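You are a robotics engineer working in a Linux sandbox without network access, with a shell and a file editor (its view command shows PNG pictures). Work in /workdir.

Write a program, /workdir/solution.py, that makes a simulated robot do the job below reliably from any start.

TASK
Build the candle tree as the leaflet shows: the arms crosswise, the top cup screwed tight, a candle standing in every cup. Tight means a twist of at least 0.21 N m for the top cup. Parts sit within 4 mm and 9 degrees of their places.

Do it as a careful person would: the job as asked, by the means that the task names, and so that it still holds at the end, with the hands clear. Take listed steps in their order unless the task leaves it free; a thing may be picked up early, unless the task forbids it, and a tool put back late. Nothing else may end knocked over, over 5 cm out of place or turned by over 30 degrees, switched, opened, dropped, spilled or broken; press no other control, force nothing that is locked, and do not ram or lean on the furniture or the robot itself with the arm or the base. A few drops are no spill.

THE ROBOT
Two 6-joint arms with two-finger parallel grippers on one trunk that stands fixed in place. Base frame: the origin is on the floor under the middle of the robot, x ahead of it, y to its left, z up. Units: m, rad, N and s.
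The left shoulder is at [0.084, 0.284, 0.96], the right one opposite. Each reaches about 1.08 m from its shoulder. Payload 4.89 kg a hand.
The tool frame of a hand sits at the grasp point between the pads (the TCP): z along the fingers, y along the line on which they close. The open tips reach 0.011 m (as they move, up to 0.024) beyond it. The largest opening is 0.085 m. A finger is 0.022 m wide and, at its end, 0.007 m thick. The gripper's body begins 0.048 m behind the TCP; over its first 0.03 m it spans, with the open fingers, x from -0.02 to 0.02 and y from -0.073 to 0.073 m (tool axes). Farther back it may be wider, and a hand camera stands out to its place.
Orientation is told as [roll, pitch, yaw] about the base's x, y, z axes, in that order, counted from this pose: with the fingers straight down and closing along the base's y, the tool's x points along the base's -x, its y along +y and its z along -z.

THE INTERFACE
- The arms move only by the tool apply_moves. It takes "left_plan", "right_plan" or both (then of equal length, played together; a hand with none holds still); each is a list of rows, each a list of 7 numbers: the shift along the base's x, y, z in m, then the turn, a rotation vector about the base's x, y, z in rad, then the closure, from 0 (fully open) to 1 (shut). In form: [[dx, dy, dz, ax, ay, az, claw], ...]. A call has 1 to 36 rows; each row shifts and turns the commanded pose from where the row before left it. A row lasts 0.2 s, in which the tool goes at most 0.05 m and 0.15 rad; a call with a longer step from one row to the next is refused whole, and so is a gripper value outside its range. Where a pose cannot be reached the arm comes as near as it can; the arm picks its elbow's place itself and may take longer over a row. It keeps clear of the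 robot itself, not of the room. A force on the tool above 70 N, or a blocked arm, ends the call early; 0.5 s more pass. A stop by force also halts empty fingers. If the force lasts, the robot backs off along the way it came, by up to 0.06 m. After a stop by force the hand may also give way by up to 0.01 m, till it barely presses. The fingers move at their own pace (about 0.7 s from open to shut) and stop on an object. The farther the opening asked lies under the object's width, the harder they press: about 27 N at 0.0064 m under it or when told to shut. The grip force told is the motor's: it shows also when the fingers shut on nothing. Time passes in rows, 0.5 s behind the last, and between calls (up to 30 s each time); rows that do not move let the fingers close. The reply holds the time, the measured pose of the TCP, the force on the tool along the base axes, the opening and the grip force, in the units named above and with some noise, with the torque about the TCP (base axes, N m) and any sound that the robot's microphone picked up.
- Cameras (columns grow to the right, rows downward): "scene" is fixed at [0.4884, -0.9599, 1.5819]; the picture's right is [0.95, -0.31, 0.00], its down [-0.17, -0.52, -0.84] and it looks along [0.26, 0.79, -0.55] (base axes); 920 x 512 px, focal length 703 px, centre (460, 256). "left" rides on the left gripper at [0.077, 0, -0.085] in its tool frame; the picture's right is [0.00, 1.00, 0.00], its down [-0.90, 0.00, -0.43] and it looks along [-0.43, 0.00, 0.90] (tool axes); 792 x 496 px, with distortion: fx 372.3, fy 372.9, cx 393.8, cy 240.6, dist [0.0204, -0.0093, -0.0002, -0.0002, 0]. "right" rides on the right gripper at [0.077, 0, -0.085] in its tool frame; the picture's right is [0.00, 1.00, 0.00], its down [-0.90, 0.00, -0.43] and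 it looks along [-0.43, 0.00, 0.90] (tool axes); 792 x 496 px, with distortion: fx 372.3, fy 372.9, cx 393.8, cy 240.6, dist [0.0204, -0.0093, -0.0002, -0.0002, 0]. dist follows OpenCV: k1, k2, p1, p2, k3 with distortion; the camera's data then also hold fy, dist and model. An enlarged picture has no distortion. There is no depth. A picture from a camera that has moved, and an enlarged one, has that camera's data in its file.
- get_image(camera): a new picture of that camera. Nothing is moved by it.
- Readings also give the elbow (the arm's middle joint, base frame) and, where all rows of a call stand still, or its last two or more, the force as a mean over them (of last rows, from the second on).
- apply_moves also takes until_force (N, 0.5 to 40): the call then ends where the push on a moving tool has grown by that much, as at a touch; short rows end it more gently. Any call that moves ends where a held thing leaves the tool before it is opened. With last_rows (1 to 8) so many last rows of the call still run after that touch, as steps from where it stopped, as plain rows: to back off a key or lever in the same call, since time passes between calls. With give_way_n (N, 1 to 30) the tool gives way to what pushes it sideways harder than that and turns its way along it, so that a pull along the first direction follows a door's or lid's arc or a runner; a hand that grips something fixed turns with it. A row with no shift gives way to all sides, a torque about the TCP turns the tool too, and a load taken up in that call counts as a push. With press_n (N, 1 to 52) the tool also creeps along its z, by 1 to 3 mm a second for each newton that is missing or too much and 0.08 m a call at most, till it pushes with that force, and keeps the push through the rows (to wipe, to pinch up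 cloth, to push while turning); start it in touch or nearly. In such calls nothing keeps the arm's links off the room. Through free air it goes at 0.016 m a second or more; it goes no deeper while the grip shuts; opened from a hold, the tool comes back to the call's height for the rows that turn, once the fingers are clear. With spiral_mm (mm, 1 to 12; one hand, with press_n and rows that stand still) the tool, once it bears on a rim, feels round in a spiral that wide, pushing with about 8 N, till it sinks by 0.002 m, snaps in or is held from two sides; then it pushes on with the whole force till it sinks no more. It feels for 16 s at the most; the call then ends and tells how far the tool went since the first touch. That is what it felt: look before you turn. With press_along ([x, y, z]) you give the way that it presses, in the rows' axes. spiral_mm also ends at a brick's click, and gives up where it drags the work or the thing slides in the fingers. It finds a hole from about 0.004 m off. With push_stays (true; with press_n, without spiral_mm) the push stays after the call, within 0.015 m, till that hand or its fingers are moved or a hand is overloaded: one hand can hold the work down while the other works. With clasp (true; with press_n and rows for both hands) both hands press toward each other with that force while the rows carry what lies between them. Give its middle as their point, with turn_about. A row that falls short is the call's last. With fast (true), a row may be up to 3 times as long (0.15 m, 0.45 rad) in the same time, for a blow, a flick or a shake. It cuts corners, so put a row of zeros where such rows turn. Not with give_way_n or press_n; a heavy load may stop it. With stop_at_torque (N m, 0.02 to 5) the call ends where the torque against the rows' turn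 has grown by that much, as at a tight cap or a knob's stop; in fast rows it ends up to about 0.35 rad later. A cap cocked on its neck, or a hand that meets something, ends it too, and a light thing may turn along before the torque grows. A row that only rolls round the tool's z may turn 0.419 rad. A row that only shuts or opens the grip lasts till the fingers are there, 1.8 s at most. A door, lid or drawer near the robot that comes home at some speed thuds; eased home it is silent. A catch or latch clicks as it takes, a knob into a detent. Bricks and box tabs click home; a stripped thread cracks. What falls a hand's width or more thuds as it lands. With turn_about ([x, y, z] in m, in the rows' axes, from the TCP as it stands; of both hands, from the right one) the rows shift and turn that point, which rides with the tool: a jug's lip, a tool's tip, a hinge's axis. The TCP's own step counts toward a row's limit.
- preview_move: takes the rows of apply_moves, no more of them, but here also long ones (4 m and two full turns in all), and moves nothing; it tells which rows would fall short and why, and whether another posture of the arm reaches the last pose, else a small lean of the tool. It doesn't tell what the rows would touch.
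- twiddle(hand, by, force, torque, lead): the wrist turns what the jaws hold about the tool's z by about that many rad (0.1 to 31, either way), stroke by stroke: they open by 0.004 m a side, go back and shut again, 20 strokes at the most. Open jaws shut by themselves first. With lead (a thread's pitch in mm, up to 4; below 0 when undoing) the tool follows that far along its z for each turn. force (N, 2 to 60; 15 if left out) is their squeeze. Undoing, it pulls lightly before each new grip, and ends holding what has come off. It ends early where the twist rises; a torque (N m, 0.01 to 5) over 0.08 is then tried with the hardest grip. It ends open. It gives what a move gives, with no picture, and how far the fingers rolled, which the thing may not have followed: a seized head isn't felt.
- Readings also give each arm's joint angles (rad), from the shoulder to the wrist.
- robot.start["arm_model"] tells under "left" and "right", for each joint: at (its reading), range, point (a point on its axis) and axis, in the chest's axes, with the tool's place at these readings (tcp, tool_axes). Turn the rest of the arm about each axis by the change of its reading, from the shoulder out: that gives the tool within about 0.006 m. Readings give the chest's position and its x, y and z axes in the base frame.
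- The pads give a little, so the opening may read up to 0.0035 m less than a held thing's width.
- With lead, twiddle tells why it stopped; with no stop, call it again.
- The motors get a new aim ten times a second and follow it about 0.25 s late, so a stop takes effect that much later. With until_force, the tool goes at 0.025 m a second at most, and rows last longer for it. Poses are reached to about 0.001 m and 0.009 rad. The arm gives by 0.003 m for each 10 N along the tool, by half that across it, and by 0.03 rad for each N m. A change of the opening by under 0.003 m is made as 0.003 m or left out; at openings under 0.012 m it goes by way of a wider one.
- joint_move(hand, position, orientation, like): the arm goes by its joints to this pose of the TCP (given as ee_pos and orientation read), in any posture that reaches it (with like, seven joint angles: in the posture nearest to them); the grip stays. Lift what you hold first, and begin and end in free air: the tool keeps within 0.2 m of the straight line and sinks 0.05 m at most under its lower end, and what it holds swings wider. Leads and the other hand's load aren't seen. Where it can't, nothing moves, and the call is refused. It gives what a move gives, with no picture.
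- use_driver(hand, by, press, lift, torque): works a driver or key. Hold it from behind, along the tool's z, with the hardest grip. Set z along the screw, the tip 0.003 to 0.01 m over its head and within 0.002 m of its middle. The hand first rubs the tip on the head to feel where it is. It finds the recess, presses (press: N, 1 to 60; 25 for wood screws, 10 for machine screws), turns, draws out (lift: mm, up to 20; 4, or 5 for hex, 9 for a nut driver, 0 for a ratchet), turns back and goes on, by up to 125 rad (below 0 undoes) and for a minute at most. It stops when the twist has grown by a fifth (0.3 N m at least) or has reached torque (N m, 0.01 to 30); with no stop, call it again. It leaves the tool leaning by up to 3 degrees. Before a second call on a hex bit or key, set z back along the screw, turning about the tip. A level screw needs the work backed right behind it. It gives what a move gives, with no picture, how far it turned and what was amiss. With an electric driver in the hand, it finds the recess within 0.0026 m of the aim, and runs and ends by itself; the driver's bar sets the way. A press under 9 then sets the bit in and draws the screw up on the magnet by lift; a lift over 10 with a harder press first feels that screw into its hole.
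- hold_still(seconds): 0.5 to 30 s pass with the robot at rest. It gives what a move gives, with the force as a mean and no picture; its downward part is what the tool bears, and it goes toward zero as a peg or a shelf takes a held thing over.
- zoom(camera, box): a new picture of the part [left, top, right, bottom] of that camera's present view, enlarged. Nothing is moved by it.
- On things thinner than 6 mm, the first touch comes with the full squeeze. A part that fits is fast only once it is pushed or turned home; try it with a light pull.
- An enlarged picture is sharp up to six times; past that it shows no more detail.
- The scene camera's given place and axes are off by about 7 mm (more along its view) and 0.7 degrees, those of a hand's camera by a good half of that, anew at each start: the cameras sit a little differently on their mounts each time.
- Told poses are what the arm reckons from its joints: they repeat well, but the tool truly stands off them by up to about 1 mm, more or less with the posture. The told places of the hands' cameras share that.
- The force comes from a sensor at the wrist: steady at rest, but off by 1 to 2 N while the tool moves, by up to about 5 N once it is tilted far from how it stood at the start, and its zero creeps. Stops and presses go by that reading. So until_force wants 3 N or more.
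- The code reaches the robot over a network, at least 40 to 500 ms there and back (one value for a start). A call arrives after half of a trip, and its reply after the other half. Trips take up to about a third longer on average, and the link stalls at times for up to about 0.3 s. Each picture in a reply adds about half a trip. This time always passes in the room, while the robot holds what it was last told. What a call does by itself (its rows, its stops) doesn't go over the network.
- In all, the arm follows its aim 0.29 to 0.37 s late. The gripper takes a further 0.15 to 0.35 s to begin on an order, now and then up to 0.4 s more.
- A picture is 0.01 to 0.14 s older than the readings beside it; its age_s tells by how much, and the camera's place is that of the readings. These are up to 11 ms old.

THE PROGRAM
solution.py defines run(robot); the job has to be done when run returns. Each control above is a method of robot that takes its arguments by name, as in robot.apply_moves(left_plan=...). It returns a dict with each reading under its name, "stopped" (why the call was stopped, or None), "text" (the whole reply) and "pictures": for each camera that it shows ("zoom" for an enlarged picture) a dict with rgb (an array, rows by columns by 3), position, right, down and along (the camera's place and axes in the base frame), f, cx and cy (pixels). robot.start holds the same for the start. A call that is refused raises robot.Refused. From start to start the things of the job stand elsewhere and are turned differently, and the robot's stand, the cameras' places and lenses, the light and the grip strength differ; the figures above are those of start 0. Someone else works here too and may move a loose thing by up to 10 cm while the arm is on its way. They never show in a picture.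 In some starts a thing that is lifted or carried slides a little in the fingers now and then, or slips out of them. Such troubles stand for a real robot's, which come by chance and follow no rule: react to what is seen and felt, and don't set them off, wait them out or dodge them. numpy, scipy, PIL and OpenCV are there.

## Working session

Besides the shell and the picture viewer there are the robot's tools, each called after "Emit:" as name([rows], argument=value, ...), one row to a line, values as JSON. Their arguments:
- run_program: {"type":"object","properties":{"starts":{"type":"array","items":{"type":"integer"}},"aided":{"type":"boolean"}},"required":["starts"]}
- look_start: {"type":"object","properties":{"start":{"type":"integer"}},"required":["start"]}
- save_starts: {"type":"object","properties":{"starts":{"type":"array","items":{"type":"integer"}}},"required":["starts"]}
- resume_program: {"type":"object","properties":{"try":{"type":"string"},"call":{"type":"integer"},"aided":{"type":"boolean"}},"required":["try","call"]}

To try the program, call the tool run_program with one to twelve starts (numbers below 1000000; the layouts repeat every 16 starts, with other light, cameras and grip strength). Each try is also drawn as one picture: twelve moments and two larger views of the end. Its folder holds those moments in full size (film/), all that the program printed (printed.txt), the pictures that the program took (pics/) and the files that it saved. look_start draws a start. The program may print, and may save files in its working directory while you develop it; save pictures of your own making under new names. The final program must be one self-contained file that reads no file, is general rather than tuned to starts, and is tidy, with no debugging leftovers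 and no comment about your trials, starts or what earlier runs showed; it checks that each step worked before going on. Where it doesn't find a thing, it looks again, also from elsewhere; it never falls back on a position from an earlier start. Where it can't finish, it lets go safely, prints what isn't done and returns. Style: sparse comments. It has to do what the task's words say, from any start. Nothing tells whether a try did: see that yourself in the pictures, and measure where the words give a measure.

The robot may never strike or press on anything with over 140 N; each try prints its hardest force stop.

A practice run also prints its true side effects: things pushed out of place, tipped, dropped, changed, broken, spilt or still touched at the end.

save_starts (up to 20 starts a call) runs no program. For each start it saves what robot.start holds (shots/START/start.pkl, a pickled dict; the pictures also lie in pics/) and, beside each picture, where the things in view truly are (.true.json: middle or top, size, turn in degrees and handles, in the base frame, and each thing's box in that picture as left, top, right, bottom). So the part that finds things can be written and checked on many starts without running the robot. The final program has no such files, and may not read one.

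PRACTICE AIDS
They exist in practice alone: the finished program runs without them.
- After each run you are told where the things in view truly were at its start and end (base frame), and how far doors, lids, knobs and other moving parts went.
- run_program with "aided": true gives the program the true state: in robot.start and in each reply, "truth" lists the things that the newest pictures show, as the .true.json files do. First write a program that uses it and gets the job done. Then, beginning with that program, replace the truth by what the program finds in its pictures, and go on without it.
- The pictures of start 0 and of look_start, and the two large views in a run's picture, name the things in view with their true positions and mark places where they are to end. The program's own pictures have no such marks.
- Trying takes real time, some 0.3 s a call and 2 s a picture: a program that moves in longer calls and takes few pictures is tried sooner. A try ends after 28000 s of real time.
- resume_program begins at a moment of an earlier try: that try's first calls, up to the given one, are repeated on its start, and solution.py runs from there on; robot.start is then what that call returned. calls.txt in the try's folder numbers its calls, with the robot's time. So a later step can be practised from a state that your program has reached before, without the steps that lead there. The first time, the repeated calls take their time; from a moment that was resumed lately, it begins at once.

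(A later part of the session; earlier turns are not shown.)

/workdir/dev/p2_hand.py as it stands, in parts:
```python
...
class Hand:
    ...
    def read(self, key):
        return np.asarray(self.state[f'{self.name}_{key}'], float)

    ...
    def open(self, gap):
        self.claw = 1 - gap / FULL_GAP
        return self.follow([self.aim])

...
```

```bash
cd /workdir; cat dev/p2_hand.py; cat dev/p3_sight.py
```

```text
UPPER_ARM, FOREARM, WRIST_SIDE, WRIST_LINK, HAND_LENGTH = 0.425, 0.392, 0.134, 0.1, 0.242
FULL_GAP, MAX_ROLL = 0.085, 2.88


def tip_reach(gap):
    return np.sqrt(0.0567 ** 2 - (gap / 2 - 0.0054) ** 2) - 0.0327


def finger_balls(gap):
    y, tip = gap / 2, tip_reach(gap)
    one = [[x, y + 0.0035, tip - z, 0.004] for x in (-0.0075, 0, 0.0075) for z in (0.0038, 0.012, 0.022, 0.033)]
    one += [[x, y + 0.008, tip - z, 0.0065] for x in (-0.003, 0.003) for z in (0.013, 0.024)]
    one += [[x, y + out, tip - 0.046, 0.011] for x in (-0.009, 0.009) for out in (0.009, 0.02)]
    knuckle, joint = np.array([0, y + 0.022, tip - 0.046]), np.array([0, 0.055 + y / 5, -0.066 - y / 2])
    one += [[*(knuckle + share * (joint - knuckle)), 0.015] for share in (0.35, 0.7, 1)]
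    return np.array(one + [[x, -y, z, r] for x, y, z, r in one])


BODY_BALLS = np.array(
    [[x, y, -0.056, 0.008] for x in (-0.012, 0, 0.012) for y in (-0.014, 0, 0.014)]
    + [[0, y, z, 0.021] for y in (-0.022, 0, 0.022) for z in (-0.072, -0.088)]
    + [[0.031 * np.cos(a), 0.031 * np.sin(a), -0.104, 0.01] for a in np.arange(12) * np.pi / 6]
    + [[0, 0, z, 0.046] for z in (-0.13, -0.155, -0.18)] + [[0, 0, z, 0.055] for z in (-0.21, -0.24, -0.27)]
    + [[x, y, z, 0.008] for y in (-0.008, 0.008) for x, z in ((0.091, -0.1), (0.075, -0.108), (0.071, -0.094), (0.087, -0.086))]
    + [[0.081, 0, -0.097, 0.016], [0.055, 0, -0.114, 0.012]]
    + [[-0.047, y, z, 0.008] for y in (-0.009, 0, 0.009) for z in (-0.085, -0.097, -0.109)] + [[-0.037, 0, -0.088, 0.011]])


class Hand:
    def __init__(self, robot, name):
        self.robot, self.name = robot, name
        self.side = 1 if name == 'left' else -1
        self.state = robot.start
        self.shoulder = np.add(robot.start['arm_model'][name]['point'][0], robot.start['chest position'])
        self.aim = self.pose
        self.claw = 1 - min(self.gap / FULL_GAP, 1)
        self.held = self.grip = None  # the part, and its pose in the tool's frame
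        self.mount = np.eye(4)  # correction of the camera's told pose
        self.wood = None  # the table's colour in its pictures
        self.home = pointing([0.42, 0.42 * self.side, 1.05])

    def read(self, key):
        return np.asarray(self.state[f'{self.name}_{key}'], float)

    @property
    def pose(self):
        return frame(self.read('ee_pos'), Rotation.from_euler('xyz', self.read('orientation')).as_rotvec()) @ pointing([0, 0, 0])

    @property
    def gap(self):
        return float(self.read('finger_gap'))

    def wrist(self, tcp, z):
        """Wrist centre, the arm plane's normal and the direction of the wrist's last link."""
        centre = tcp - HAND_LENGTH * z
        d = centre - self.shoulder
        swing = np.arctan2(d[:, 1], d[:, 0]) + self.side * np.arcsin(np.minimum(WRIST_SIDE / np.hypot(d[:, 0], d[:, 1]), 1))
        normal = np.stack([-np.sin(swing), np.cos(swing), 0 * swing], 1)
        return centre, normal, unit(np.cross(z, normal))

    def posture(self, T):
        """For tool poses: the spare reach, the wrist's roll and balls that cover the arm."""
        z = T[:, :3, 2]
        centre, normal, link = self.wrist(T[:, :3, 3], z)
        roll = np.arctan2((np.cross(link, T[:, :3, 0]) * z).sum(1), -(link * T[:, :3, 0]).sum(1))
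        inner = centre - WRIST_LINK * link
        end = inner + self.side * WRIST_SIDE * normal
        length = np.linalg.norm(end - self.shoulder, axis=1, keepdims=True)
        along = (end - self.shoulder) / length
        part = (length ** 2 + UPPER_ARM ** 2 - FOREARM ** 2) / (2 * length)
        elbow = self.shoulder + part * along + np.sqrt(np.maximum(UPPER_ARM ** 2 - part ** 2, 0)) * np.cross(along, normal)
        balls = [inner + s * link for s in (-0.025, 0, 0.035, 0.07)]
        balls += [inner + s * self.side * normal for s in (0.04, 0.08, 0.12, 0.16)]
        balls += [end + s * (elbow - end) for s in np.linspace(0.1, 0.8, 7)]
        spare = np.minimum(UPPER_ARM + FOREARM - 0.004 - length[:, 0], length[:, 0] - 0.3)
        spare[(np.abs(roll) > MAX_ROLL) | (np.abs((z * normal).sum(1)) > 0.85)] = -1
        return spare, roll, np.stack(balls, 1)

    def room(self, T, balls, solids, table):
        """For tool poses: the clearance of some balls (fingers, load) and that of the rest of the arm."""
        links = self.posture(T)[2]
        fingers = (distance_to(solids, apply(T, balls[:, :3])) - balls[:, 3]).min(1)
        points = np.concatenate([apply(T, BODY_BALLS[:, :3]), links], 1)
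        radii = np.r_[BODY_BALLS[:, 3], np.full(links.shape[1], 0.056)]
        return fingers, (np.minimum(distance_to(solids, points), points[..., 2] - table) - radii).min(1)

    def between(self, A, B, step=0.02):
        """Poses on the straight way from A to B, with the wrist rolling inside its range."""
        rolls = self.posture(np.array([A, B]))[1]
        turn = abs(rolls[1] - rolls[0]) + np.linalg.norm(A[:3, 2] - B[:3, 2])
        count = int(max(np.linalg.norm(B[:3, 3] - A[:3, 3]) / step, turn / 0.1)) + 1
        s = np.linspace(0, 1, count + 1)[1:, None]
        T = frame(A[:3, 3] + s * (B[:3, 3] - A[:3, 3]))
        z = unit(A[:3, 2] + s * (B[:3, 2] - A[:3, 2]))
        link = self.wrist(T[:, :3, 3], z)[2]
        roll = rolls[0] + s * (rolls[1] - rolls[0])
        x = np.sin(roll) * np.cross(z, link) - np.cos(roll) * link
        T[:, :3, :3] = np.stack([x, np.cross(z, x), z], 2)
        return T

    def route(self, goal, solids, table):
        """A short clear way to the goal, by two via poses."""
        balls = finger_balls(self.gap)
        if self.held:
            load = part_balls(self.held.kind)
            balls = np.vstack([balls, np.c_[apply(self.grip, load[:, :3]), load[:, 3]]])
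        solids = solids + [(frame((table - 0.5) * Z), np.array([3, 3, 0.515, 0]))]
        ends = np.array([self.aim, goal])
        slack = np.minimum(*self.room(ends, balls, solids, table)) - 0.002
        least = min(self.posture(ends)[0].min() - 0.002, 0)

        def clear(A, B):
            T = self.between(A, B, 0.015)
            needed = (slack + 0.2 * np.linalg.norm(T[:, None, :3, 3] - ends[:, :3, 3], axis=2)).min(1)
            return (self.posture(T)[0] > least).all() and \
                (np.minimum(*self.room(T, balls, solids, table)) >= np.minimum(needed, 0.018)).all()

        shifts = np.array([[back, aside, up] for back in (0, -0.06, -0.14, -0.25) for aside in (0, -0.12, 0.12, -0.24, 0.24)
                           for up in (0, 0.03, 0.06, 0.1, 0.14, 0.19, 0.25)])
        outs, ins = (frame(shifts @ spin(np.arctan2(*(T[1::-1, 3] - self.shoulder[1::-1])))[:3, :3].T) @ T for T in ends)
        legs = np.linalg.norm(shifts, axis=1)
        length = 1.2 * (legs[:, None] + legs) + np.linalg.norm(outs[:, None, :3, 3] - ins[:, :3, 3], axis=2)
        leaves = functools.cache(lambda i: clear(self.aim, outs[i]))
        arrives = functools.cache(lambda j: clear(ins[j], goal))
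        tried = 0
        for i, j in zip(*np.unravel_index(np.argsort(length, axis=None), length.shape)):
            if leaves(i) and arrives(j):
                if clear(outs[i], ins[j]):
                    return [outs[i], ins[j], goal]
                tried += 1
                if tried > 1500:
                    break
        raise Trouble(f'no clear way for the {self.name} hand')

    def call(self, control, **options):
        self.state = getattr(self.robot, control)(**options)
        return self.state['stopped']

    def follow(self, poses, **options):
        """Moves through the poses; returns why it stopped early, if it did."""
        rows = []
        for T in poses:
            shift, turn = T[:3, 3] - self.aim[:3, 3], turn_between(self.aim, T)
            count = int(max(np.linalg.norm(shift) / 0.045, np.linalg.norm(turn) / 0.14)) + 1
            rows += [[*(shift / count).tolist(), *(turn / count).tolist(), float(self.claw)]] * count
            self.aim = T
        for first in range(0, len(rows), 36):
            stopped = self.call('apply_moves', **{f'{self.name}_plan': rows[first:first + 36]}, **options)
            if stopped:
                self.aim = self.pose
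                return stopped
        return None

    def slide(self, goal, step=0.02, **options):
        return self.follow([*self.between(self.aim, goal, step), goal], **options)

    def travel(self, goal, solids, table):
        poses = [self.aim]
        for via in self.route(goal, solids, table):
            if not np.allclose(via, poses[-1]):
                poses += [*self.between(poses[-1], via, 0.025 if self.held else 0.04), via]
        stopped = self.follow(poses[1:])
        if stopped:
            raise Trouble(stopped)
        self.aim = self.pose

    def settle(self, goal, tolerance=0.0004):
        """Brings the measured pose to the goal, in free air."""
        for _ in range(4):
            self.aim = self.pose
            if np.linalg.norm(goal[:3, 3] - self.aim[:3, 3]) < tolerance and np.linalg.norm(turn_between(self.aim, goal)) < 0.006:
                break
            stopped = self.slide(goal, 0.01)
            if stopped:
                raise Trouble(stopped)
        self.aim = self.pose

    def open(self, gap):
        self.claw = 1 - gap / FULL_GAP
        return self.follow([self.aim])

    def see(self):
        self.call('get_image', camera=self.name)
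        return View(self.state['pictures'][self.name], self)

    def zoom(self, view, point):
        """The surroundings of a point in the present view, three times enlarged."""
        whole = np.array(view.rgb.shape[1::-1])
        corner = np.clip(view.project(point) - whole / 6, 0, whole - whole // 3).astype(int)
        self.call('zoom', camera=self.name, box=[*corner.tolist(), *(corner + whole // 3).tolist()])
        return View(self.state['pictures']['zoom'], self)


def rim(z, radius, slopes=(90,), x=0.0):
    """Samples of a round edge: place, direction, and two normals that must face the eye for it to show."""
    a = np.linspace(0, 2 * np.pi, int(np.clip(radius * 3000, 12, 90)), endpoint=False)
    out = np.stack([np.cos(a), np.sin(a), 0 * a], 1)
    normals = [np.cos(s * DEG) * out + np.sin(s * DEG) * Z for s in (slopes[0], slopes[-1])]
    return np.stack([x * X + z * Z + radius * out, np.cross(Z, out), *normals], 1)


def crease(a, b, normals, count=None):
    a, b = np.array(a, float), np.array(b, float)
    count = count or int(np.clip(np.linalg.norm(b - a) / 0.003, 2, 40))
    return np.array([[a + (i + 0.5) / count * (b - a), unit(b - a), normals[0], normals[-1]] for i in range(count)])


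def copies(edges, *maps):
    return np.concatenate([np.concatenate(edges) @ np.array(M, float).T for M in maps])


QUARTERS = spin(np.arange(4) * np.pi / 2)[:, :3, :3]


def arm_edges(span):
    border = [(0, 0.014), (0.016, 0.014), (0.028, 0.01), (span - 0.026, 0.01), (span - 0.013, 0.015)]
    side = [crease([*a, z], [*b, z], normals) for a, b in zip(border, border[1:])
            for z, normals in ((ARM_THICK, [Z]), (0, [Y - 0.15 * Z]))]
    hole = [crease([0.0044, -0.0035, ARM_THICK], [0.0044, 0.0035, ARM_THICK], [Z], 5)]
    cups = [rim(CUP_RIM, radius, x=x) for x in (-span, span) for radius in (0.0139, 0.0116)]
    return np.concatenate([copies(side, *(np.diag([i, j, 1]) for i in (1, -1) for j in (1, -1))), copies(hole, *QUARTERS), *cups])


def rod_edges():
    corners = [crease([0.004, y, 0.04], [0.004, y, SQUARE_TOP], normals, 14)
               for y, side in ((-0.0033, -Y), (0.0033, Y)) for normals in ([X + side, -X], [X, X + side])]
    return copies(corners + [crease([0.004, -0.003, SQUARE_TOP], [0.004, 0.003, SQUARE_TOP], [X + 2 * Z], 8)], *QUARTERS)


SHEET = apply(frame(turn=-27 * DEG * X), np.array([[-0.21, 0, 0], [0.21, 0, 0], [0.21, 0, 0.297], [-0.21, 0, 0.297]]))
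EDGES = {
    'foot': np.concatenate([rim(0.0011, 0.0598, (0,)), rim(0.0105, 0.0598, (22, 180)), rim(0.012, 0.0562, (0,)),
                            rim(0.017, 0.056, (50, 180)), rim(ROD_TOP, 0.002), rod_edges()]),
    'bead': np.concatenate([rim(z, radius, slopes) for z, up in ((0, -1), (BEAD_HEIGHT, 1)) for radius, slopes in
                            ((0.0069, [90 * up]), (0.009, [90 * up, 180 + 58 * up]), (0.009, [58 * up, -90 * up]))]),
    'top cup': np.concatenate([rim(TOP_CUP_HEIGHT, 0.0144), rim(TOP_CUP_HEIGHT, 0.0144, (0, -90)), rim(TOP_CUP_HEIGHT, 0.0116),
                               rim(0.002, 0.0156, (0,)), rim(0.002, 0.0156, (-90, 180))]),
    'candle': np.concatenate([rim(0, 0.01, (0,)), rim(0, 0.01, (-90, 180)), rim(0.076, 0.0098, (45, 180))]),
    'leaflet': np.concatenate([crease(a, b, [Z]) for a, b in zip(SHEET, np.roll(SHEET, 1, 0))]),
    **{kind: arm_edges(span) for kind, span in SPAN.items()},
}
# Smooth round faces, whose outline depends on the viewpoint: x, then height and radius at both ends.
CONES = {
    'foot': [(0, 0.153, 0.003, 0.163, 0.003)],
    'top cup': [(0, 0.002, 0.0158, 0.018, 0.0158), (0, 0.021, 0.0144, 0.034, 0.0144)],
    'candle': [(0, 0.002, 0.01, 0.075, 0.01), (0, 0.077, 0.009, 0.083, 0.002)],
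    **{kind: [(x, 0.013, 0.0139, 0.026, 0.0139) for x in (-span, span)] for kind, span in SPAN.items()},
}


def outline(kind, eye):
    """Places and directions of the edges of a part that face an eye, in the part's frame."""
    edges = EDGES[kind]
    found = [edges[(np.einsum('nij,nj->ni', edges[:, 2:], eye - edges[:, 0]) > 0).all(1), :2]]
    for x, low, r_low, high, r_high in CONES.get(kind, []):
        to_eye = eye - [x, 0, low]
        cosine = (r_low + (r_high - r_low) / (high - low) * to_eye[2]) / np.hypot(*to_eye[:2])
        for sign in (1, -1) if abs(cosine) < 0.9 else ():
            out = spin(np.arctan2(to_eye[1], to_eye[0]) + sign * np.arccos(cosine))[:3, 0]
            found.append(crease([x, 0, low] + r_low * out, [x, 0, high] + r_high * out, [Z], int((high - low) / 0.002) + 2)[:, :2])
    if kind == 'bead':
        to_eye = eye - BEAD_HEIGHT / 2 * Z
        lift = BEAD_RADIUS ** 2 / np.linalg.norm(to_eye)
        ring = rim(lift, np.sqrt(BEAD_RADIUS ** 2 - lift ** 2))[:, :2] @ Rotation.align_vectors([to_eye], [Z])[0].as_matrix().T
        ring = ring[np.abs(ring[:, 0, 2]) < BEAD_HEIGHT / 2 - 0.0005]
        found.append(ring + [BEAD_HEIGHT / 2 * Z, 0 * Z])
    return np.concatenate(found).swapaxes(0, 1)


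class View:
    """One picture, with the camera that took it."""

    def __init__(self, picture, hand):
        self.hand, self.tool = hand, hand.pose
        self.told = frame(picture['position'], Rotation.from_matrix(
            np.transpose([picture['right'], picture['down'], picture['along']])).as_rotvec())
        self.error = np.eye(4)  # of the arm's reckoning in this posture
        self.focal = np.array([picture['f'], picture.get('fy') or picture['f']])
        self.centre = np.array([picture['cx'], picture['cy']]) - 0.5
        self.distortion = picture.get('dist') or [0] * 5
        self.rgb = np.array(picture['rgb'], np.float32)
        balls = finger_balls(hand.gap)
        self.finger_balls = apply(self.tool, balls[:, :3]), balls[:, 3]

    @property
    def T(self):
        return self.told @ self.hand.mount @ self.error

    @property
    def eye(self):
        return self.T[:3, 3]

    def project(self, points):
        """Pixels of points; those that are far out of view get a pixel outside the picture."""
        T = self.T
        local = (points - T[:3, 3]) @ T[:3, :3]
        depth = np.maximum(local[..., 2], 1e-3)
        x, y = np.clip(local[..., 0] / depth, -2, 2), np.clip(local[..., 1] / depth, -2, 2)
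        k1, k2, p1, p2, k3 = self.distortion
        rr = np.minimum(x * x + y * y, 2.2)
        radial = 1 + rr * (k1 + rr * (k2 + rr * k3))
        bent = [x * radial + 2 * p1 * x * y + p2 * (rr + 2 * x * x), y * radial + 2 * p2 * x * y + p1 * (rr + 2 * y * y)]
        return (np.stack(bent, -1) * self.focal + self.centre).astype(np.float32)

    def sees(self, points, solids=(), margin=4):
        pixels = self.project(points)
        seen = ((pixels > margin) & (pixels < np.array(self.rgb.shape[1::-1]) - margin)).all(1)
        rays, lengths = unit(self.eye - points), np.linalg.norm(self.eye - points, axis=1)
        centres, radii = self.finger_balls
        offsets = centres - points[:, None]
        along = np.clip(np.einsum('nkj,nj->nk', offsets, rays), 0, lengths[:, None])
        seen &= (np.linalg.norm(offsets - along[..., None] * rays[:, None], axis=2) > radii + 0.0005).all(1)
        if seen.any() and solids:
            steps = np.minimum(np.arange(0.003, 0.25, 0.004), lengths[seen, None])
            seen[seen] = distance_to(solids, points[seen, None] + steps[..., None] * rays[seen, None], 0.0).min(1) > -0.0005
        return seen

    def tints(self):
        """Redness, yellowness and brightness of each pixel."""
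        logs = np.log(cv2.GaussianBlur(self.rgb, (0, 0), 1) + 10)
        return np.dstack([logs[..., 0] - logs[..., 1], logs[..., 1] - logs[..., 2], logs[..., 2]])

    def colours(self):
        """The same, against the table's colour in this picture."""
        samples = self.tints[::3, ::3].reshape(-1, 3)
        wood = samples[(np.abs(samples - self.hand.wood) < [0.12, 0.2, 0.5]).all(1)]
        return self.tints - (np.median(wood, 0) if len(wood) > 500 else self.hand.wood)

    def uncovered(self, things):
        """Mask of the pixels that show neither the fingers nor one of the things."""
        mask = np.ones(self.rgb.shape[:2], np.float32)
        centres, radii = self.finger_balls
        for pixel, radius in zip(self.project(centres), (radii + 0.002) * self.focal[0] / np.linalg.norm(centres - self.eye, axis=1)):
            cv2.circle(mask, pixel.astype(int).tolist(), int(1.3 * radius), 0, -1)
        ring = spin(np.arange(12) * np.pi / 6 + np.pi / 12)[:, :3, 0]
        for T, size in solids_of(things):
            flat = np.sign(ring) * size[:3] + (size[3] + 0.003) * ring
            corners = apply(T, np.vstack([flat + sign * (size[2] + 0.002) * Z for sign in (1, -1)]))
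            corners = corners[(corners - self.eye) @ self.T[:3, 2] > 0.01]
            if len(corners) > 2:
                cv2.fillConvexPoly(mask, cv2.convexHull(self.project(corners).astype(np.int32)), 0)
        return mask

    def edges(self, kind, T, solids, reach):
        """For the visible outline of a part: the colour steps found across it, within reach."""
        points, directions = outline(kind, apply(np.linalg.inv(T), self.eye[None])[0])
        points, directions = apply(T, points), directions @ T[:3, :3].T
        normals = np.cross(directions, unit(points - self.eye))
        keep = self.sees(points, solids) & (np.linalg.norm(normals, axis=1) > 0.15)
        if keep.sum() < 8:
            return None
        points, normals = points[keep], unit(normals[keep])
        pixel = (points - self.eye) @ self.T[:3, 2] / self.focal[0]
        step = np.maximum(0.6 * pixel, reach / 30)
        half = int(reach / np.median(step)) + 7
        across = step[:, None] * np.arange(-half, half + 1)
        lines = points[:, None] + across[..., None] * normals[:, None]
        along = (2 * step[:, None] * np.cross(normals, unit(points - self.eye)))[:, None]
        colours = sum(cv2.remap(self.rgb, self.project(lines + k * along), None, cv2.INTER_LINEAR,
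                                borderMode=cv2.BORDER_REPLICATE) for k in (-1, 0, 1)) / 3
        change = colours[:, 3:] - colours[:, :-3]
        relative = change / ((colours[:, 3:] + colours[:, :-3]) / 2 + 20)
        shade = relative.mean(2)
        strength = np.sqrt(shade ** 2 + 6 * ((relative - shade[..., None]) ** 2).sum(2))
        size = np.linalg.norm(change, axis=2) + 1e-6
        before, here, after = size[:, :-2], size[:, 1:-1], size[:, 2:]
        peak = (here >= before) & (here > after)
        shift = np.where(peak, (after - before) / np.maximum(2 * (2 * here - before - after), 1e-6), 0)
        strength = peak * strength[:, 1:-1] ** 2
        return points, normals, pixel, across[:, 2:-3] + (0.5 + shift) * step[:, None], strength / (strength + 0.2 ** 2)


def rod_turn(views, foot, low=0.06):
    """The turn of the square rod, from where its long edges show in enlarged views."""
    across, turns = np.arange(-140, 141) * 0.00005, np.arange(90) * DEG
    corners = apply(spin(turns[:, None] + np.arange(4) * np.pi / 2), np.array([[0.004, -0.0033, 0], [0.004, 0.0033, 0]])).reshape(90, 8, 3)
    score = np.zeros(90)
    for view in views:
        to_eye = (view.eye - foot.T[:3, 3]) * [1, 1, 0]
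        side = np.cross(Z, unit(to_eye))
        pixels = view.project(foot.T[:3, 3] + across[:, None] * side + np.linspace(low, 0.137, 64)[:, None, None] * Z)
        strip = cv2.remap(view.rgb, pixels, None, cv2.INTER_CUBIC, borderMode=cv2.BORDER_REPLICATE).reshape(4, 16, -1, 3).mean(1)
        steps = np.sqrt(np.linalg.norm(np.gradient(cv2.GaussianBlur(strip, (7, 1), 1.5), axis=1), axis=2)).mean(0)
        for i, near in enumerate(corners @ unit(to_eye)):
            at = corners[i] @ side / (1 - near / np.linalg.norm(to_eye))
            ends = [at.argmin(), at.argmax()]
            shown = at[near >= np.interp(at, at[ends], near[ends]) - 1e-9]
            pattern = np.exp(-0.5 * ((across[12:-12, None] - shown) / 0.00012) ** 2).max(1)
            score[i] += np.correlate(steps - np.median(steps), unit(pattern)).max()
    return turns[score.argmax()]
```

```bash
cd /workdir; cat dev/p4_fit.py; cat dev/p5_find.py; cat dev/off.py
```

```text
def twist(points, normals, T):
    """How a small shift and turn of frame T, in its own axes, moves points along their normals."""
    return np.hstack([normals @ T[:3, :3], np.cross(points - T[:3, 3], normals) @ T[:3, :3]])


def spread(shift, turn):
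    return np.r_[np.broadcast_to(shift, 3), np.broadcast_to(turn, 3)].astype(float)


class Unknown:
    """A pose to be fitted; it may depart from its first value by about sigma, along the axes of a frame."""

    def __init__(self, owner, key, axes, sigma):
        self.owner, self.key, self.axes, self.sigma = owner, key, axes, sigma
        self.first, self.change = getattr(owner, key), np.zeros(6)

    def move(self, change):
        self.change = self.change + change
        setattr(self.owner, self.key, self.axes @ frame(self.change[:3], self.change[3:]) @ np.linalg.inv(self.axes) @ self.first)


def resting(thing, shift=0.01, turn=0.3, height=0.0003):
    return Unknown(thing, 'T', frame(thing.middle), spread([shift, shift, height], [0.001, 0.001, turn]))


def fit(views, parts, reach, others=(), shared=(), level=None):
    """Moves the unknowns till the parts' outlines lie on edges; returns each part's share of matched outline."""
    unknowns = [*parts, *shared]
    at = {id(u.owner): slice(6 * i, 6 * i + 6) for i, u in enumerate(unknowns)}
    prior = np.diag(np.concatenate([u.sigma for u in unknowns]) ** 2)
    if level:
        heights = np.arange(len(parts)) * 6 + 2
        prior[np.ix_(heights, heights)] += level ** 2
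    stiffness = np.linalg.inv(prior)
    things = {*others, *(u.owner for u in parts)}
    for window in (reach, reach / 3, 0):
        rows = []
        for part, view in itertools.product(parts, views):
            thing = part.owner
            found = view.edges(thing.kind, thing.T, solids_of(things - {thing}), 2 * window + 0.0006)
            if found:
                points, normals, pixel, offsets, strength = found
                J = np.zeros((len(points), len(prior)))
                J[:, at[id(thing)]] = twist(points, normals, part.axes @ frame(part.change[:3]))
                for owner in (view, view.hand):
                    if id(owner) in at:
                        J[:, at[id(owner)]] = -twist(points, normals, view.T)
                rows.append((thing, view, J, np.hypot(0.6 * pixel, 0.0002), offsets, strength))
        so_far, step = np.concatenate([u.change for u in unknowns]), np.zeros(len(prior))
        for width in np.geomspace(1, 0.25, 7) * window:
            A, b = stiffness.copy(), -stiffness @ so_far
            support = {part.owner: [] for part in parts}
            for thing, view, J, noise, offsets, strength in rows:
                miss = offsets - (J @ step)[:, None]
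                weights = strength * np.exp(-0.5 * miss ** 2 / (noise ** 2 + width ** 2)[:, None])
                total = weights.sum(1) + 1e-9
                trust = total / (total + 0.15) / (4 * noise ** 2 + width ** 2)
                A += J.T @ (trust[:, None] * J)
                b += J.T @ (trust * (weights * offsets).sum(1) / total)
                support[thing].append(total / (total + 0.15))
            step = np.linalg.solve(A, b)
        for u in unknowns:
            u.move(step[at[id(u.owner)]])
    return [np.concatenate(shares).sum() / (sum(map(len, shares)) + 10) if shares else 0.0 for shares in support.values()]


SEEN = 0.5  # share of an outline that must lie on edges for a part to count as seen


def ramp(value, low, high):
    return np.clip((value - low) / (high - low), 0, 1)


def likeness(kind, colours):
    """How much each pixel looks like the stuff that a thing is made of."""
    red, yellow, bright = np.moveaxis(colours, -1, 0)
    if kind == 'table':
        return ramp(bright, -1.5, 0)
    if kind == 'leaflet':
        return ramp(-yellow, 0.2, 0.3) * ramp(bright, 0, 0.3)
    if kind == 'candle':
        return ramp(yellow, 0.15, 0.35) * ramp(-red, -0.17, -0.07)
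    brass = ramp(yellow, 0.35, 0.65) * ramp(red, 0.08, 0.2)
    paint = ramp(red - yellow, 0.35, 0.6)
    return brass if kind == 'top cup' else paint if kind == 'foot' else np.maximum(paint, brass)


def marks(kind):
    """Points within a thing, and how far beside them its surroundings begin."""
    if kind == 'leaflet':
        return np.array([x * X + s * (SHEET[2] - SHEET[1]) for x in np.linspace(-0.2, 0.2, 9) for s in (0.04, 0.3, 0.55)]), 0.025
    if kind in SPAN:
        return np.array([[x, y, 0.01] for x in np.linspace(-1, 1, 13) * (SPAN[kind] + 0.006) for y in (-0.005, 0.005)]), 0.018
    if kind == 'candle':
        return np.array([[x, 0, z] for z in (0.026, 0.042, 0.058, 0.072) for x in (-0.003, 0.003)]), 0.02
    height, radius = (0.018, 0.044) if kind == 'foot' else (0.016, 0.009)
    return rim(height, radius)[::3, 0], 0.016 + radius / 4


def rests(kind):
    """The ways in which a part can rest on the table, upright first."""
    if kind in ('foot', 'leaflet'):
        return [np.eye(4)]
    if kind in SPAN:
        return [np.eye(4), frame(CUP_RIM * Z, np.pi * X), frame([0, ARM_THICK / 2, 0.015], np.pi / 2 * X)]
    lying = frame([-HEIGHT[kind] / 2, 0, WIDTH[kind] / 2], np.pi / 2 * Y)
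    return [np.eye(4), lying] + [frame(HEIGHT[kind] * Z, np.pi * X)] * (kind == 'top cup')


class Map:
    """What some views show over the table, seen from above, leaving out the known things."""

    def __init__(self, views, known, cell, low=(0.4, -0.75), high=(1.3, 0.85)):
        self.views, self.cell = views, cell
        xs, ys = (np.arange(a, b, cell) for a, b in zip(low, high))
        self.grid = np.stack(np.broadcast_arrays(xs[:, None], ys, 0.0), -1)
        self.masks = [view.uncovered(known) for view in views]
        self.solids = solids_of(known)

    def votes(self, kind, height):
        """Mean likeness at a height, and whether any view shows the place."""
        total = 0
        for view, mask in zip(self.views, self.masks):
            layers = np.dstack([likeness(kind, view.colours) * mask, mask]).astype(np.float32)
            total = total + cv2.remap(layers, view.project(self.grid + height * Z), None, cv2.INTER_LINEAR)
        return total[..., 0] / np.maximum(total[..., 1], 1e-3), np.minimum(total[..., 1], 1)

    def bead_scores(self, height):
        """Beads are nearly as pale as the table, so they are told by their sharp round outline."""
        centres, total = self.grid + height * Z, 0
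        for view, mask in zip(self.views, self.masks):
            pale = (view.colours @ [-2, -2, 1]).astype(np.float32)
            dy, dx = np.gradient(cv2.GaussianBlur(pale, (0, 0), 0.8) - cv2.GaussianBlur(pale, (0, 0), 3))
            rays = unit(centres - view.eye)
            right = unit(np.cross(view.T[:3, 1], rays))
            middle, u, v = (view.project(centres + BEAD_RADIUS * d) for d in (0, right, np.cross(rays, right)))
            for c, s in spin(np.arange(16) * np.pi / 8)[:, :2, 0].astype(np.float32):
                step = cv2.dilate(ramp(-c * dx - s * dy, 0.015, 0.05), np.ones((4, 4)))
                total = total + cv2.remap(np.dstack([step * mask, mask]), middle + c * (u - middle) + s * (v - middle), None, cv2.INTER_LINEAR)
        return total[..., 0] / (total[..., 1] + 6) * (distance_to(self.solids, centres) > 0.012)

    def colour_scores(self, kind, rest):
        """Likeness within a thing less that around it, at the best turn for each place."""
        inside, reach = marks(kind)
        inside = apply(rest, inside)
        around = (inside[:, None] + reach * spin(np.arange(8) * np.pi / 4)[:, :3, 0]).reshape(-1, 3)
        around = around[distance_to(Thing(kind, rest).solids(), around) > 0.005]
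        points, n = np.vstack([inside, around[::len(around) // 40 + 1]]), len(inside)
        heights, layer = np.unique(np.round(points[:, 2] / 0.004), return_inverse=True)
        votes, seen = np.array([self.votes(kind, height * 0.004) for height in heights]).swapaxes(0, 1)
        cells = np.argwhere(cv2.blur(votes[layer[np.linalg.norm(inside[:, :2], axis=1).argmin()]], (7, 7)) > 0.25)
        turns = np.arange(1 if kind in WIDTH and abs(rest[2, 2]) > 0.9 else 72) * 5 * DEG
        scores = np.zeros((len(turns), *self.grid.shape[:2]), np.float32)
        for score, offsets in zip(scores, apply(spin(turns), points)):
            at = np.clip(cells[:, None] + np.round(offsets[:, :2] / self.cell).astype(int), 0, np.array(score.shape) - 1)
            weight = seen[layer, at[..., 0], at[..., 1]]
            value = weight * votes[layer, at[..., 0], at[..., 1]]
            score[tuple(cells.T)] = (value[:, :n].sum(1) / np.maximum(weight[:, :n].sum(1), 0.7 * n)
                                     - (value[:, n:].sum(1) + 1) / (weight[:, n:].sum(1) + 2))
        return scores.max(0), turns[scores.argmax(0)]

    def matches(self, kind, rest, count):
        """Poses that may suit a thing which rests as given (its height included), the likeliest first."""
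        if kind == 'bead':
            score, turn = self.bead_scores(Thing(kind, rest).middle[2]), np.zeros(self.grid.shape[:2])
        else:
            score, turn = self.colour_scores(kind, rest)
        extra_turns = spin(np.arange(8 if kind == 'bead' and lean(rest) > 1 else 1) * np.pi / 8)
        for _ in range(count):
            best = np.unravel_index(score.argmax(), score.shape)
            if score[best] > 0.15:
                yield from frame(self.grid[best], turn[best] * Z) @ extra_turns @ rest
            score[np.linalg.norm(self.grid - self.grid[best], axis=2) < max(0.02, 5 * self.cell)] = 0


class Table:
    def __init__(self, height):
        self.height = height
        self.low, self.high = np.array([0.4, -0.75]), np.array([1.3, 0.85])

    def find_edges(self, views, known):
        """The front edge and the ends are the sharpest drops in brightness outside the known things."""
        plan = Map(views, known, 0.005)
        bright, seen = plan.votes('table', self.height)
        bright[seen < 0.5] = np.nan
        middles = np.array([thing.middle[:2] for thing in known])
        xs, ys = plan.grid[:, 0, 0], plan.grid[0, :, 1]
        rise = np.median(np.nan_to_num(bright[4:] - bright[:-4])[:, np.abs(ys - middles[:, 1].mean()) < 0.4], 1)
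        front = xs[2:-2][(rise * (xs[2:-2] < middles[:, 0].min())).argmax()]
        rise = np.median(np.nan_to_num(bright[:, 4:] - bright[:, :-4])[np.abs(xs - front - 0.17) < 0.15], 0)
        self.low = np.array([front, ys[2:-2][(rise * (ys[2:-2] < middles[:, 1].min())).argmax()]])
        self.high[1] = ys[2:-2][(rise * (ys[2:-2] > middles[:, 1].max())).argmin()]

    def margin(self, T):
        return np.minimum(T[..., :2, 3] - self.low, self.high - T[..., :2, 3]).min(-1)


def find(kind, views, known, table, count=1, ways=None, near=None):
    """The best-fitting things of a kind that the views show besides the known ones."""
    low, high = table.low, table.high
    if near is not None:
        low, high = np.maximum(low, near[:2] - 0.25), np.minimum(high, near[:2] + 0.25)
    plan = Map(views, known, 0.008 if kind == 'leaflet' else 0.0025, low - 0.02, high + 0.02)
    found = []
    for rest in ways or rests(kind):
        for T in plan.matches(kind, raised(rest, table.height), count + 4):
            thing = Thing(kind, T)
            found.append((fit(views, [resting(thing, turn=0.5)], 1.6 * plan.cell, known)[0], thing))
    found.sort(key=lambda pair: -pair[0])
    note('find', kind, [(round(q, 2), t.middle.round(3), round(lean(t.T) / DEG)) for q, t in found[max(count - 2, 0):count + 1]])  #dev
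    things = []
    for support, thing in found:
        if support > SEEN and all(np.linalg.norm(thing.middle - other.middle) > 0.018 for other in things):
            things.append(thing)
    return things[:count]
import sys; sys.path.insert(0, '/workdir/dev')
from load import *
import time
np.set_printoptions(precision=3, suppress=True, linewidth=170)
for f in ('p1_geometry', 'p2_hand', 'p3_sight', 'p4_fit', 'p5_find'):
    if os.path.exists(f'/workdir/dev/{f}.py'): exec(compile(open(f'/workdir/dev/{f}.py').read(), f, 'exec'))
def note(*a): print(*a)
CAMX = frame([0.077, 0, -0.085]); CAMX[:3, :3] = np.transpose([[0, 1, 0], unit(np.array([-0.9, 0, -0.43])), unit(np.array([-0.43, 0, 0.9]))])
class Fake:
    def __init__(s, name): s.name, s.mount, s.gap, s.held = name, np.eye(4), 0.085, None
def view(path, hand, gap=0.085):
    p = pic(path); T = frame(p['position']); T[:3, :3] = np.transpose([p['right'], p['down'], p['along']])
    hand.pose, hand.gap = T @ np.linalg.inv(CAMX), gap
    v = View(p, hand); v.path = path
    return v
def things_of(s):
    names = {'candle tree foot': 'foot', 'birch bead': 'bead', 'beeswax candle': 'candle'}
    out = []
    for t in truth(s):
        k = names.get(t['name'], t['name'])
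        if k in EDGES and k != 'leaflet': out.append(Thing(k, frame([*t['centre'][:2], t['foot_top_z'][0]], t['yaw'] * DEG * Z)))
    return out
def survey(s, run='011'):
    hands = {n: Fake(n) for n in ('left', 'right')}
    views = [view(f, hands[n]) for n in hands for f in sorted(glob.glob(f'/workdir/runs/{run}_start{s}/pics/*_{n}.png'))[1:]]
    for h in hands.values(): h.wood = np.median(np.concatenate([v.tints[v.uncovered([]) > 0][::20] for v in [v for v in views if v.hand is h][:3]]), 0)
    return hands, views
def overlay(v, things, scale=2, box=None):
    im = cv2.resize(np.clip(v.rgb, 0, 255).astype(np.uint8)[..., ::-1], None, fx=scale, fy=scale, interpolation=cv2.INTER_CUBIC)
    for t in things:
        if t.kind not in EDGES: continue
        e = v.edges(t.kind, t.T, solids_of([o for o in things if o is not t]), 0.001)
        if e:
            for u in (v.project(e[0]) + 0.5) * scale - 0.5: cv2.circle(im, tuple(np.round(u * 8).astype(int)), 8, (0, 255, 0), -1, cv2.LINE_AA, 3)
    if box is not None: im = im[int(box[1] * scale):int(box[3] * scale), int(box[0] * scale):int(box[2] * scale)]
    return im
def crop(v, things, t, size=0.05, out=400):
    c = v.project(t.middle[None])[0]; r = size * v.focal[0] / ((t.middle - v.eye) @ v.T[:3, 2]); sc = out / (2 * r)
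    M = np.array([[sc, 0, out / 2 - sc * c[0]], [0, sc, out / 2 - sc * c[1]]])
    im = cv2.warpAffine(np.clip(v.rgb, 0, 255).astype(np.uint8)[..., ::-1], M, (out, out), flags=cv2.INTER_CUBIC)
    e = v.edges(t.kind, t.T, solids_of([o for o in things if o is not t]), 0.001)
    if e:
        for u in v.project(e[0]) * sc + M[:, 2]: cv2.circle(im, tuple(np.round(u * 8).astype(int)), 9, (0, 255, 0), -1, cv2.LINE_AA, 3)
    return im
def sheet(ims, cols, path='/tmp/m.png'):
    ims = list(ims); ims += [np.zeros_like(ims[0])] * (-len(ims) % cols)
    cv2.imwrite(path, np.vstack([np.hstack(ims[i:i + cols]) for i in range(0, len(ims), cols)]))
def mounts(hands): return [Unknown(h, 'mount', h.mount, spread(0.004, 0.008)) for h in hands.values()]
def errors(views): return [Unknown(v, 'error', v.error, spread(0.0003, 0.0007)) for v in views]
def calibrated(s):
    m, e, Ts = pickle.load(open('/tmp/cal.pkl', 'rb'))[s]
    hands, views = survey(s); things = things_of(s)
    for n in hands: hands[n].mount = m[n]
    for v, x in zip(views, e): v.error = x
    for t, T in zip(things, Ts): t.T = T
    return hands, views, things
```

```bash
cd /workdir; cat dev/t_phys.py; cat dev/t_screw.py; cat dev/t_survey.py; cat dev/load.py dev/log.py; ls runs; cat /tmp/cal.py; python -c "
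import json;print(open('shots/0/pics/000_scene.true.json').read()[:2500])"
```

```text
def truth(robot):
    out = {}
    for cam in ('scene', 'left', 'right'):
        for t in robot.get_image(camera=cam).get('truth', []):
            out[t['name'], tuple(t['centre'])] = t
    return list(out.values())


def run(robot):
    L, R = Hand(robot, 'left'), Hand(robot, 'right')
    for h in (L, R): h.slide(h.home, 0.04)
    names = {'candle tree foot': 'foot', 'birch bead': 'bead', 'beeswax candle': 'candle'}
    things = []
    for t in truth(robot):
        k = names.get(t['name'], t['name'])
        T = frame([*t['centre'][:2], t['foot_top_z'][0]], t['yaw'] * DEG * Z)
        if k == 'leaflet': T = T @ frame([0, -0.0965, 0])
        things.append(Thing(k, T))
    foot = [t for t in things if t.kind == 'foot'][0]
    def transfer(h, th, grips, goals, depth, gap, screw=False):
        solids = solids_of([t for t in things if t is not th])
        best = None
        def rate(T, hs):
            P = raised(T[:, None], np.array(hs)[None]).reshape(-1, 4, 4)
            sp, f, b = [a.reshape(len(T), -1).min(1) for a in h.room(P, gap, solids, 0.74)]
            roll = h.posture(T)[1]
            return np.where((sp > 0) & (f > -0.001) & (b > 0), np.minimum(b, 0.02) + np.minimum(sp, 0.02) / 2 - 0.002 * np.abs(roll), -1)
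        turns = spin(np.arange(24) * np.pi / 12 if th.kind not in SPAN else np.array([0, np.pi]))
        for G in grips:
            A = th.T @ turns @ G; B = np.concatenate([g @ turns @ G for g in goals])
            a, b = rate(A, [0, 0.03, 0.06]), rate(B, np.linspace(0, depth, 6))
            s = min(a.max(), b.max())
            if best is None or s > best[0] + 0.002: best = s, A[a.argmax()], B[b.argmax()], G
        s, A, B, G = best
        print(th.kind, 'score', s, 'pick', np.round(A[:3, 3], 3), heading(A) / DEG, 'place', np.round(B[:3, 3], 3), heading(B) / DEG)
        if s < -0.5: raise Trouble('no plan')
        def over(T):
            for z in (1.06, 1.03, 1.0, 0.98, 0.96):
                U = raised(T, z - T[2, 3])
                if h.posture(U[None])[0][0] > 0: break
            return U
        h.claw = 1 - gap / FULL_GAP
        h.follow([*h.between(h.aim, over(h.aim), 0.04), *h.between(over(h.aim), over(A), 0.04), *h.between(over(A), raised(A, 0.06), 0.04)])
        robot.get_image(camera=h.name)
        h.slide(A, 0.015); h.open(0)
        if h.follow([*h.between(h.aim, over(A), 0.03), *h.between(over(A), over(B), 0.03), *h.between(over(B), raised(B, depth), 0.03)]): raise Trouble('lost')
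        robot.get_image(camera=h.name)
        h.slide(raised(B, -0.004), 0.005, until_force=4)
        print('   short of seat', (h.pose[2, 3] - B[2, 3]) * 1000)
        robot.get_image(camera=h.name)
        th.T = B @ np.linalg.inv(G)
        if screw: return
        h.open(gap); h.slide(raised(B, depth))
    height = DOME
    for i, kind in enumerate(STACK):
        th = [t for t in things if t.kind == kind and t.seat is None][0]
        th.seat = 1
        if kind == 'bead':
            grips = []
            for tilt in np.array([0, 24, 36, 40]) * DEG:
                G = pointing([0, 0, 0], 0, tilt); x = 0.004 * np.sin(tilt)
                z = 0.0235 - (0.0125 - (0.011 - x) * np.sin(tilt)) / np.cos(tilt)
                grips.append(frame([0, 0, 0.014]) @ G @ frame([-x, 0, -z]))
        else:
            grips = [pointing([d, 0, 0.025]) for d in ([0.044] if kind == 'long arm' else [0])]
        goal = foot.T @ frame([0, 0, height], np.pi / 2 * Z * (i == 3))
        transfer(L, th, grips, [goal], ROD_TOP - height + 0.008, 0.05)
        height += BEAD_HEIGHT if kind == 'bead' else ARM_THICK
    L.slide(raised(L.aim, 0.04)); L.slide(L.home, 0.04)
    for t in truth(robot): print('   T', t['name'], t['centre'], t['yaw'], t['tilt'], t['foot_top_z'])
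    th = [t for t in things if t.kind == 'top cup'][0]
    transfer(R, th, [pointing([0, 0, 0.027])], [foot.T @ frame([0, 0, height + 0.008])], 0.015, 0.05, True)
    for k in range(4):
        R.call('twiddle', hand='right', by=31, force=15, torque=0.3, lead=1.0)
        print(R.state['text'])
        for t in truth(robot):
            if 'cup' in t['name'] or 'foot' in t['name'] or 'short' in t['name']: print('   T', t)


def show(robot):
    for t in robot.get_image(camera='scene').get('truth', []):
        if 'cup' in t['name'] or 'foot' in t['name'] or 'short' in t['name']: print('   T', t['name'], t['centre'], t['yaw'], t['tilt'], t['foot_top_z'])


def run(robot):
    R = Hand(robot, 'right'); R.claw = 1
    R.open(0.045)
    goal = R.aim.copy(); goal[:3, 3] = [0.716, 0.101, 0.926]
    R.slide(goal)
    for k in range(3):
        R.call('twiddle', hand='right', by=31, force=15, torque=0.3, lead=1.0)
        print(R.state['text'].split('chest axes')[1])
        show(robot)
        if 'twist' in R.state['text']: break
    R.aim = R.pose; R.open(0)
    for k in range(14):
        R.follow([R.aim @ spin(0.02 * (i + 1)) for i in range(3)])
    show(robot)


def run(robot):
    L, R = Hand(robot, 'left'), Hand(robot, 'right')
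    tr = [t for t in robot.start['truth'] if 'foot' in t['name']]
    VIEWS = {'left': [(0.68, 0.48, 1.06, 0, -10), (0.84, 0.45, 1.03, 0, 5), (0.83, 0.17, 1.03, -20, 5), (0.70, 0.10, 1.05, -20, -10)],
             'right': [(0.68, -0.36, 1.06, 0, -10), (0.84, -0.33, 1.03, 0, 5), (0.78, -0.08, 1.04, 20, 0)]}
    for h in (R, L):
        h.claw = 0
        h.slide(h.home, 0.04)
    for h in (L, R):
        for x, y, z, yaw, tilt in VIEWS[h.name]:
            T = pointing([x, y, z], yaw * DEG, tilt * DEG)
            print('spare', h.posture(T[None])[:2])
            h.follow([*h.between(h.aim, T, 0.04), T])
            r = robot.get_image(camera=h.name)
            tr += [t for t in r['truth'] if 'foot' in t['name']]
        c = np.array(tr[0]['centre']); c[2] = 0.82
        toward = np.arctan2(c[1] - h.shoulder[1], c[0] - h.shoulder[0])
        for dyaw, tilt, dist in ((0, 25, 0.26), (-95, 0, 0.25), (95, 0, 0.25)):
            T = pointing([0, 0, 0], toward + dyaw * DEG, tilt * DEG)
            cam, along = T[:3, :3] @ [0.077, 0, -0.085], T[:3, :3] @ [-0.43, 0, 0.9]
            T[:3, 3] = c - dist * along - cam
            T[2, 3] = max(T[2, 3], 0.97)
            while h.posture(T[None])[0][0] < 0.002: T[:2, 3] -= 0.01 * unit(T[:2, 3] - h.shoulder[:2])
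            h.follow([*h.between(h.aim, T, 0.04), T])
            r = robot.get_image(camera=h.name)
        robot.zoom(camera=h.name, box=[198, 50, 594, 298])
        h.slide(h.home, 0.04)
    import json
    json.dump(r['truth'] + robot.get_image(camera='scene')['truth'], open('truth.json', 'w'))
import glob, json, os, pickle, sys
import numpy as np, cv2
def pic(path):
    d = json.load(open(path[:-4] + '.json'))
    d['rgb'] = cv2.imread(path)[..., ::-1].copy()
    return d
def truth(s):
    out = {}
    fs = glob.glob(f'/workdir/shots/{s % 16}/pics/*.true.json')
    for f in fs:
        j = json.load(open(f))
        for t in (j if isinstance(j, list) else j.get('things', j)):
            out[t['name'], tuple(t['centre'])] = t
    return list(out.values())


def log(hand, control, options):
    s = hand.state
    extra = [l[:260] for l in s['text'].split('\n') if not l.startswith(('time', 'left', 'right', 'chest'))]
    opt = {k: v for k, v in options.items() if not k.endswith('_plan') and k != 'hand'}
    n = len(options.get(hand.name + '_plan', []))
    err = (hand.pose[:3, 3] - hand.aim[:3, 3]) * 1000
    print(f"    t={s['time']} {hand.name} {control[:5]} n={n} {opt} p={hand.read('ee_pos')} e={np.round(err, 1)} F={hand.read('force')} M={hand.read('ft_torque')} gap={hand.gap} {extra or ''}")
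002_start0
003_start0
004_start4
005_start4
006_start4
007_start14
008_start14
009_start14
010_start14
011_start0
011_start1
011_start10
011_start11
011_start2
011_start3
011_start4
011_start5
011_start6
011_start7
011_start8
011_start9
exec(open('/workdir/dev/off.py').read())
out = {}
for s in range(12):
    hands, views = survey(s); things = things_of(s); true = [t.T.copy() for t in things]
    foot = [t for t in things if t.kind == 'foot'][0]
    q = fit(views, [resting(foot, 0.0005, 0.005)], 0.008, things, mounts(hands))
    q = fit(views, [resting(t, turn=0.01 if t.kind == 'foot' else 0.3) for t in things], 0.002, things, mounts(hands) + errors(views), level=0.005)
    d = np.array([t.T[:3, 3] - T[:3, 3] for t, T in zip(things, true)]) * 1000
    print(s, *[np.round(np.r_[h.mount[:3, 3], Rotation.from_matrix(h.mount[:3, :3]).as_rotvec()] * 1000, 1) for h in hands.values()], 'd', d.mean(0).round(1), d.std(0).round(1), 'minq', round(min(q), 2))
    out[s] = {n: h.mount for n, h in hands.items()}, [v.error for v in views], [t.T for t in things]
pickle.dump(out, open('/tmp/cal.pkl', 'wb'))
{"time_s": 0.0, "things": [{"name": "candle tree foot", "centre": [0.77, 0.025, 0.822], "size": [0.12, 0.12, 0.165], "yaw": 0.0, "tilt": 0, "foot_top_z": [0.74, 0.905], "box": [411, 258, 475, 353]}, {"name": "birch bead", "centre": [0.996, 0.038, 0.754], "size": [0.033, 0.031, 0.028], "yaw": -60.0, "tilt": 0, "foot_top_z": [0.74, 0.768], "box": [542, 291, 559, 308]}, {"name": "long arm", "centre": [0.744, 0.399, 0.753], "size": [0.258, 0.028, 0.027], "yaw": -84.0, "tilt": 0, "foot_top_z": [0.74, 0.767], "box": [376, 216, 409, 265]}, {"name": "birch bead", "centre": [1.03, 0.48, 0.754], "size": [0.033, 0.031, 0.028], "yaw": -18.0, "tilt": 0, "foot_top_z": [0.74, 0.768], "box": [483, 189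, 497, 203]}, {"name": "medium arm", "centre": [0.933, 0.533, 0.753], "size": [0.204, 0.028, 0.027], "yaw": -119.0, "tilt": 0, "foot_top_z": [0.74, 0.767], "box": [432, 170, 459, 217]}, {"name": "birch bead", "centre": [0.846, 0.332, 0.754], "size": [0.033, 0.031, 0.028], "yaw": -171.0, "tilt": 0, "foot_top_z": [0.74, 0.768], "box": [428, 230, 443, 245]}, {"name": "short arm", "centre": [0.937, 0.237, 0.753], "size": [0.148, 0.028, 0.027], "yaw": 30.0, "tilt": 0, "foot_top_z": [0.74, 0.767], "box": [462, 234, 512, 274]}, {"name": "beeswax candle", "centre": [0.852, -0.136, 0.788], "size": [0.02, 0.02, 0.084], "yaw": -90.0, "tilt": 0, "foot_top_z": [0.746, 0.83], "box": [510, 335, 523, 373]}, {"name": "beeswax candle", "centre": [0.852, -0.192, 0.788], "size": [0.02, 0.02, 0.084], "yaw": -90.0, "tilt": 0, "foot_top_z": [0.746, 0.83], "box": [522, 357, 536, 395]}, {"name": "beeswax candle", "centre": [0.852, -0.248, 0.788], "size": [0.02, 0.02, 0.084], "yaw": -90.0, "tilt": 0, "foot_top_z": [0.746, 0.83], "box": [535, 380, 550, 419]}, {"name": "beeswax candle", "centre": [0.852, -0.304, 0.788], "size": [0.02, 0.02, 0.084], "yaw": -90.0, "tilt": 0, "foot_top_z": [0.746, 0.83], "box": [550, 405, 566, 445]}, {"name": "beeswax candle", "centre": [0.908, -0.164, 0.788], "size": [0.02, 0.02, 0.084], "yaw": -90.0, "tilt": 0, "foot_top_z": [0.746, 0.83], "box": [546, 339, 561, 376]}, {"name": "beeswax candle", "centre": [0.908, -0.22, 0.788], "size": [0.02, 0.02, 0.084], "yaw": -90.0, "tilt": 0, "foot_top_z": [0.746, 0.83], "box": [560, 361, 575, 399]}, {"name": "beeswax candle", "centre": [0.908, -0.276, 0.788], "size": [0.02, 0.02, 0.084], "yaw": -90.0, "tilt": 0, "foot_top_z": [0.746, 0.83], "box": [575, 384, 591, 423]}, {"name": "top cup", "centre": [0.895, -0.028, 0.757], "size":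 
```

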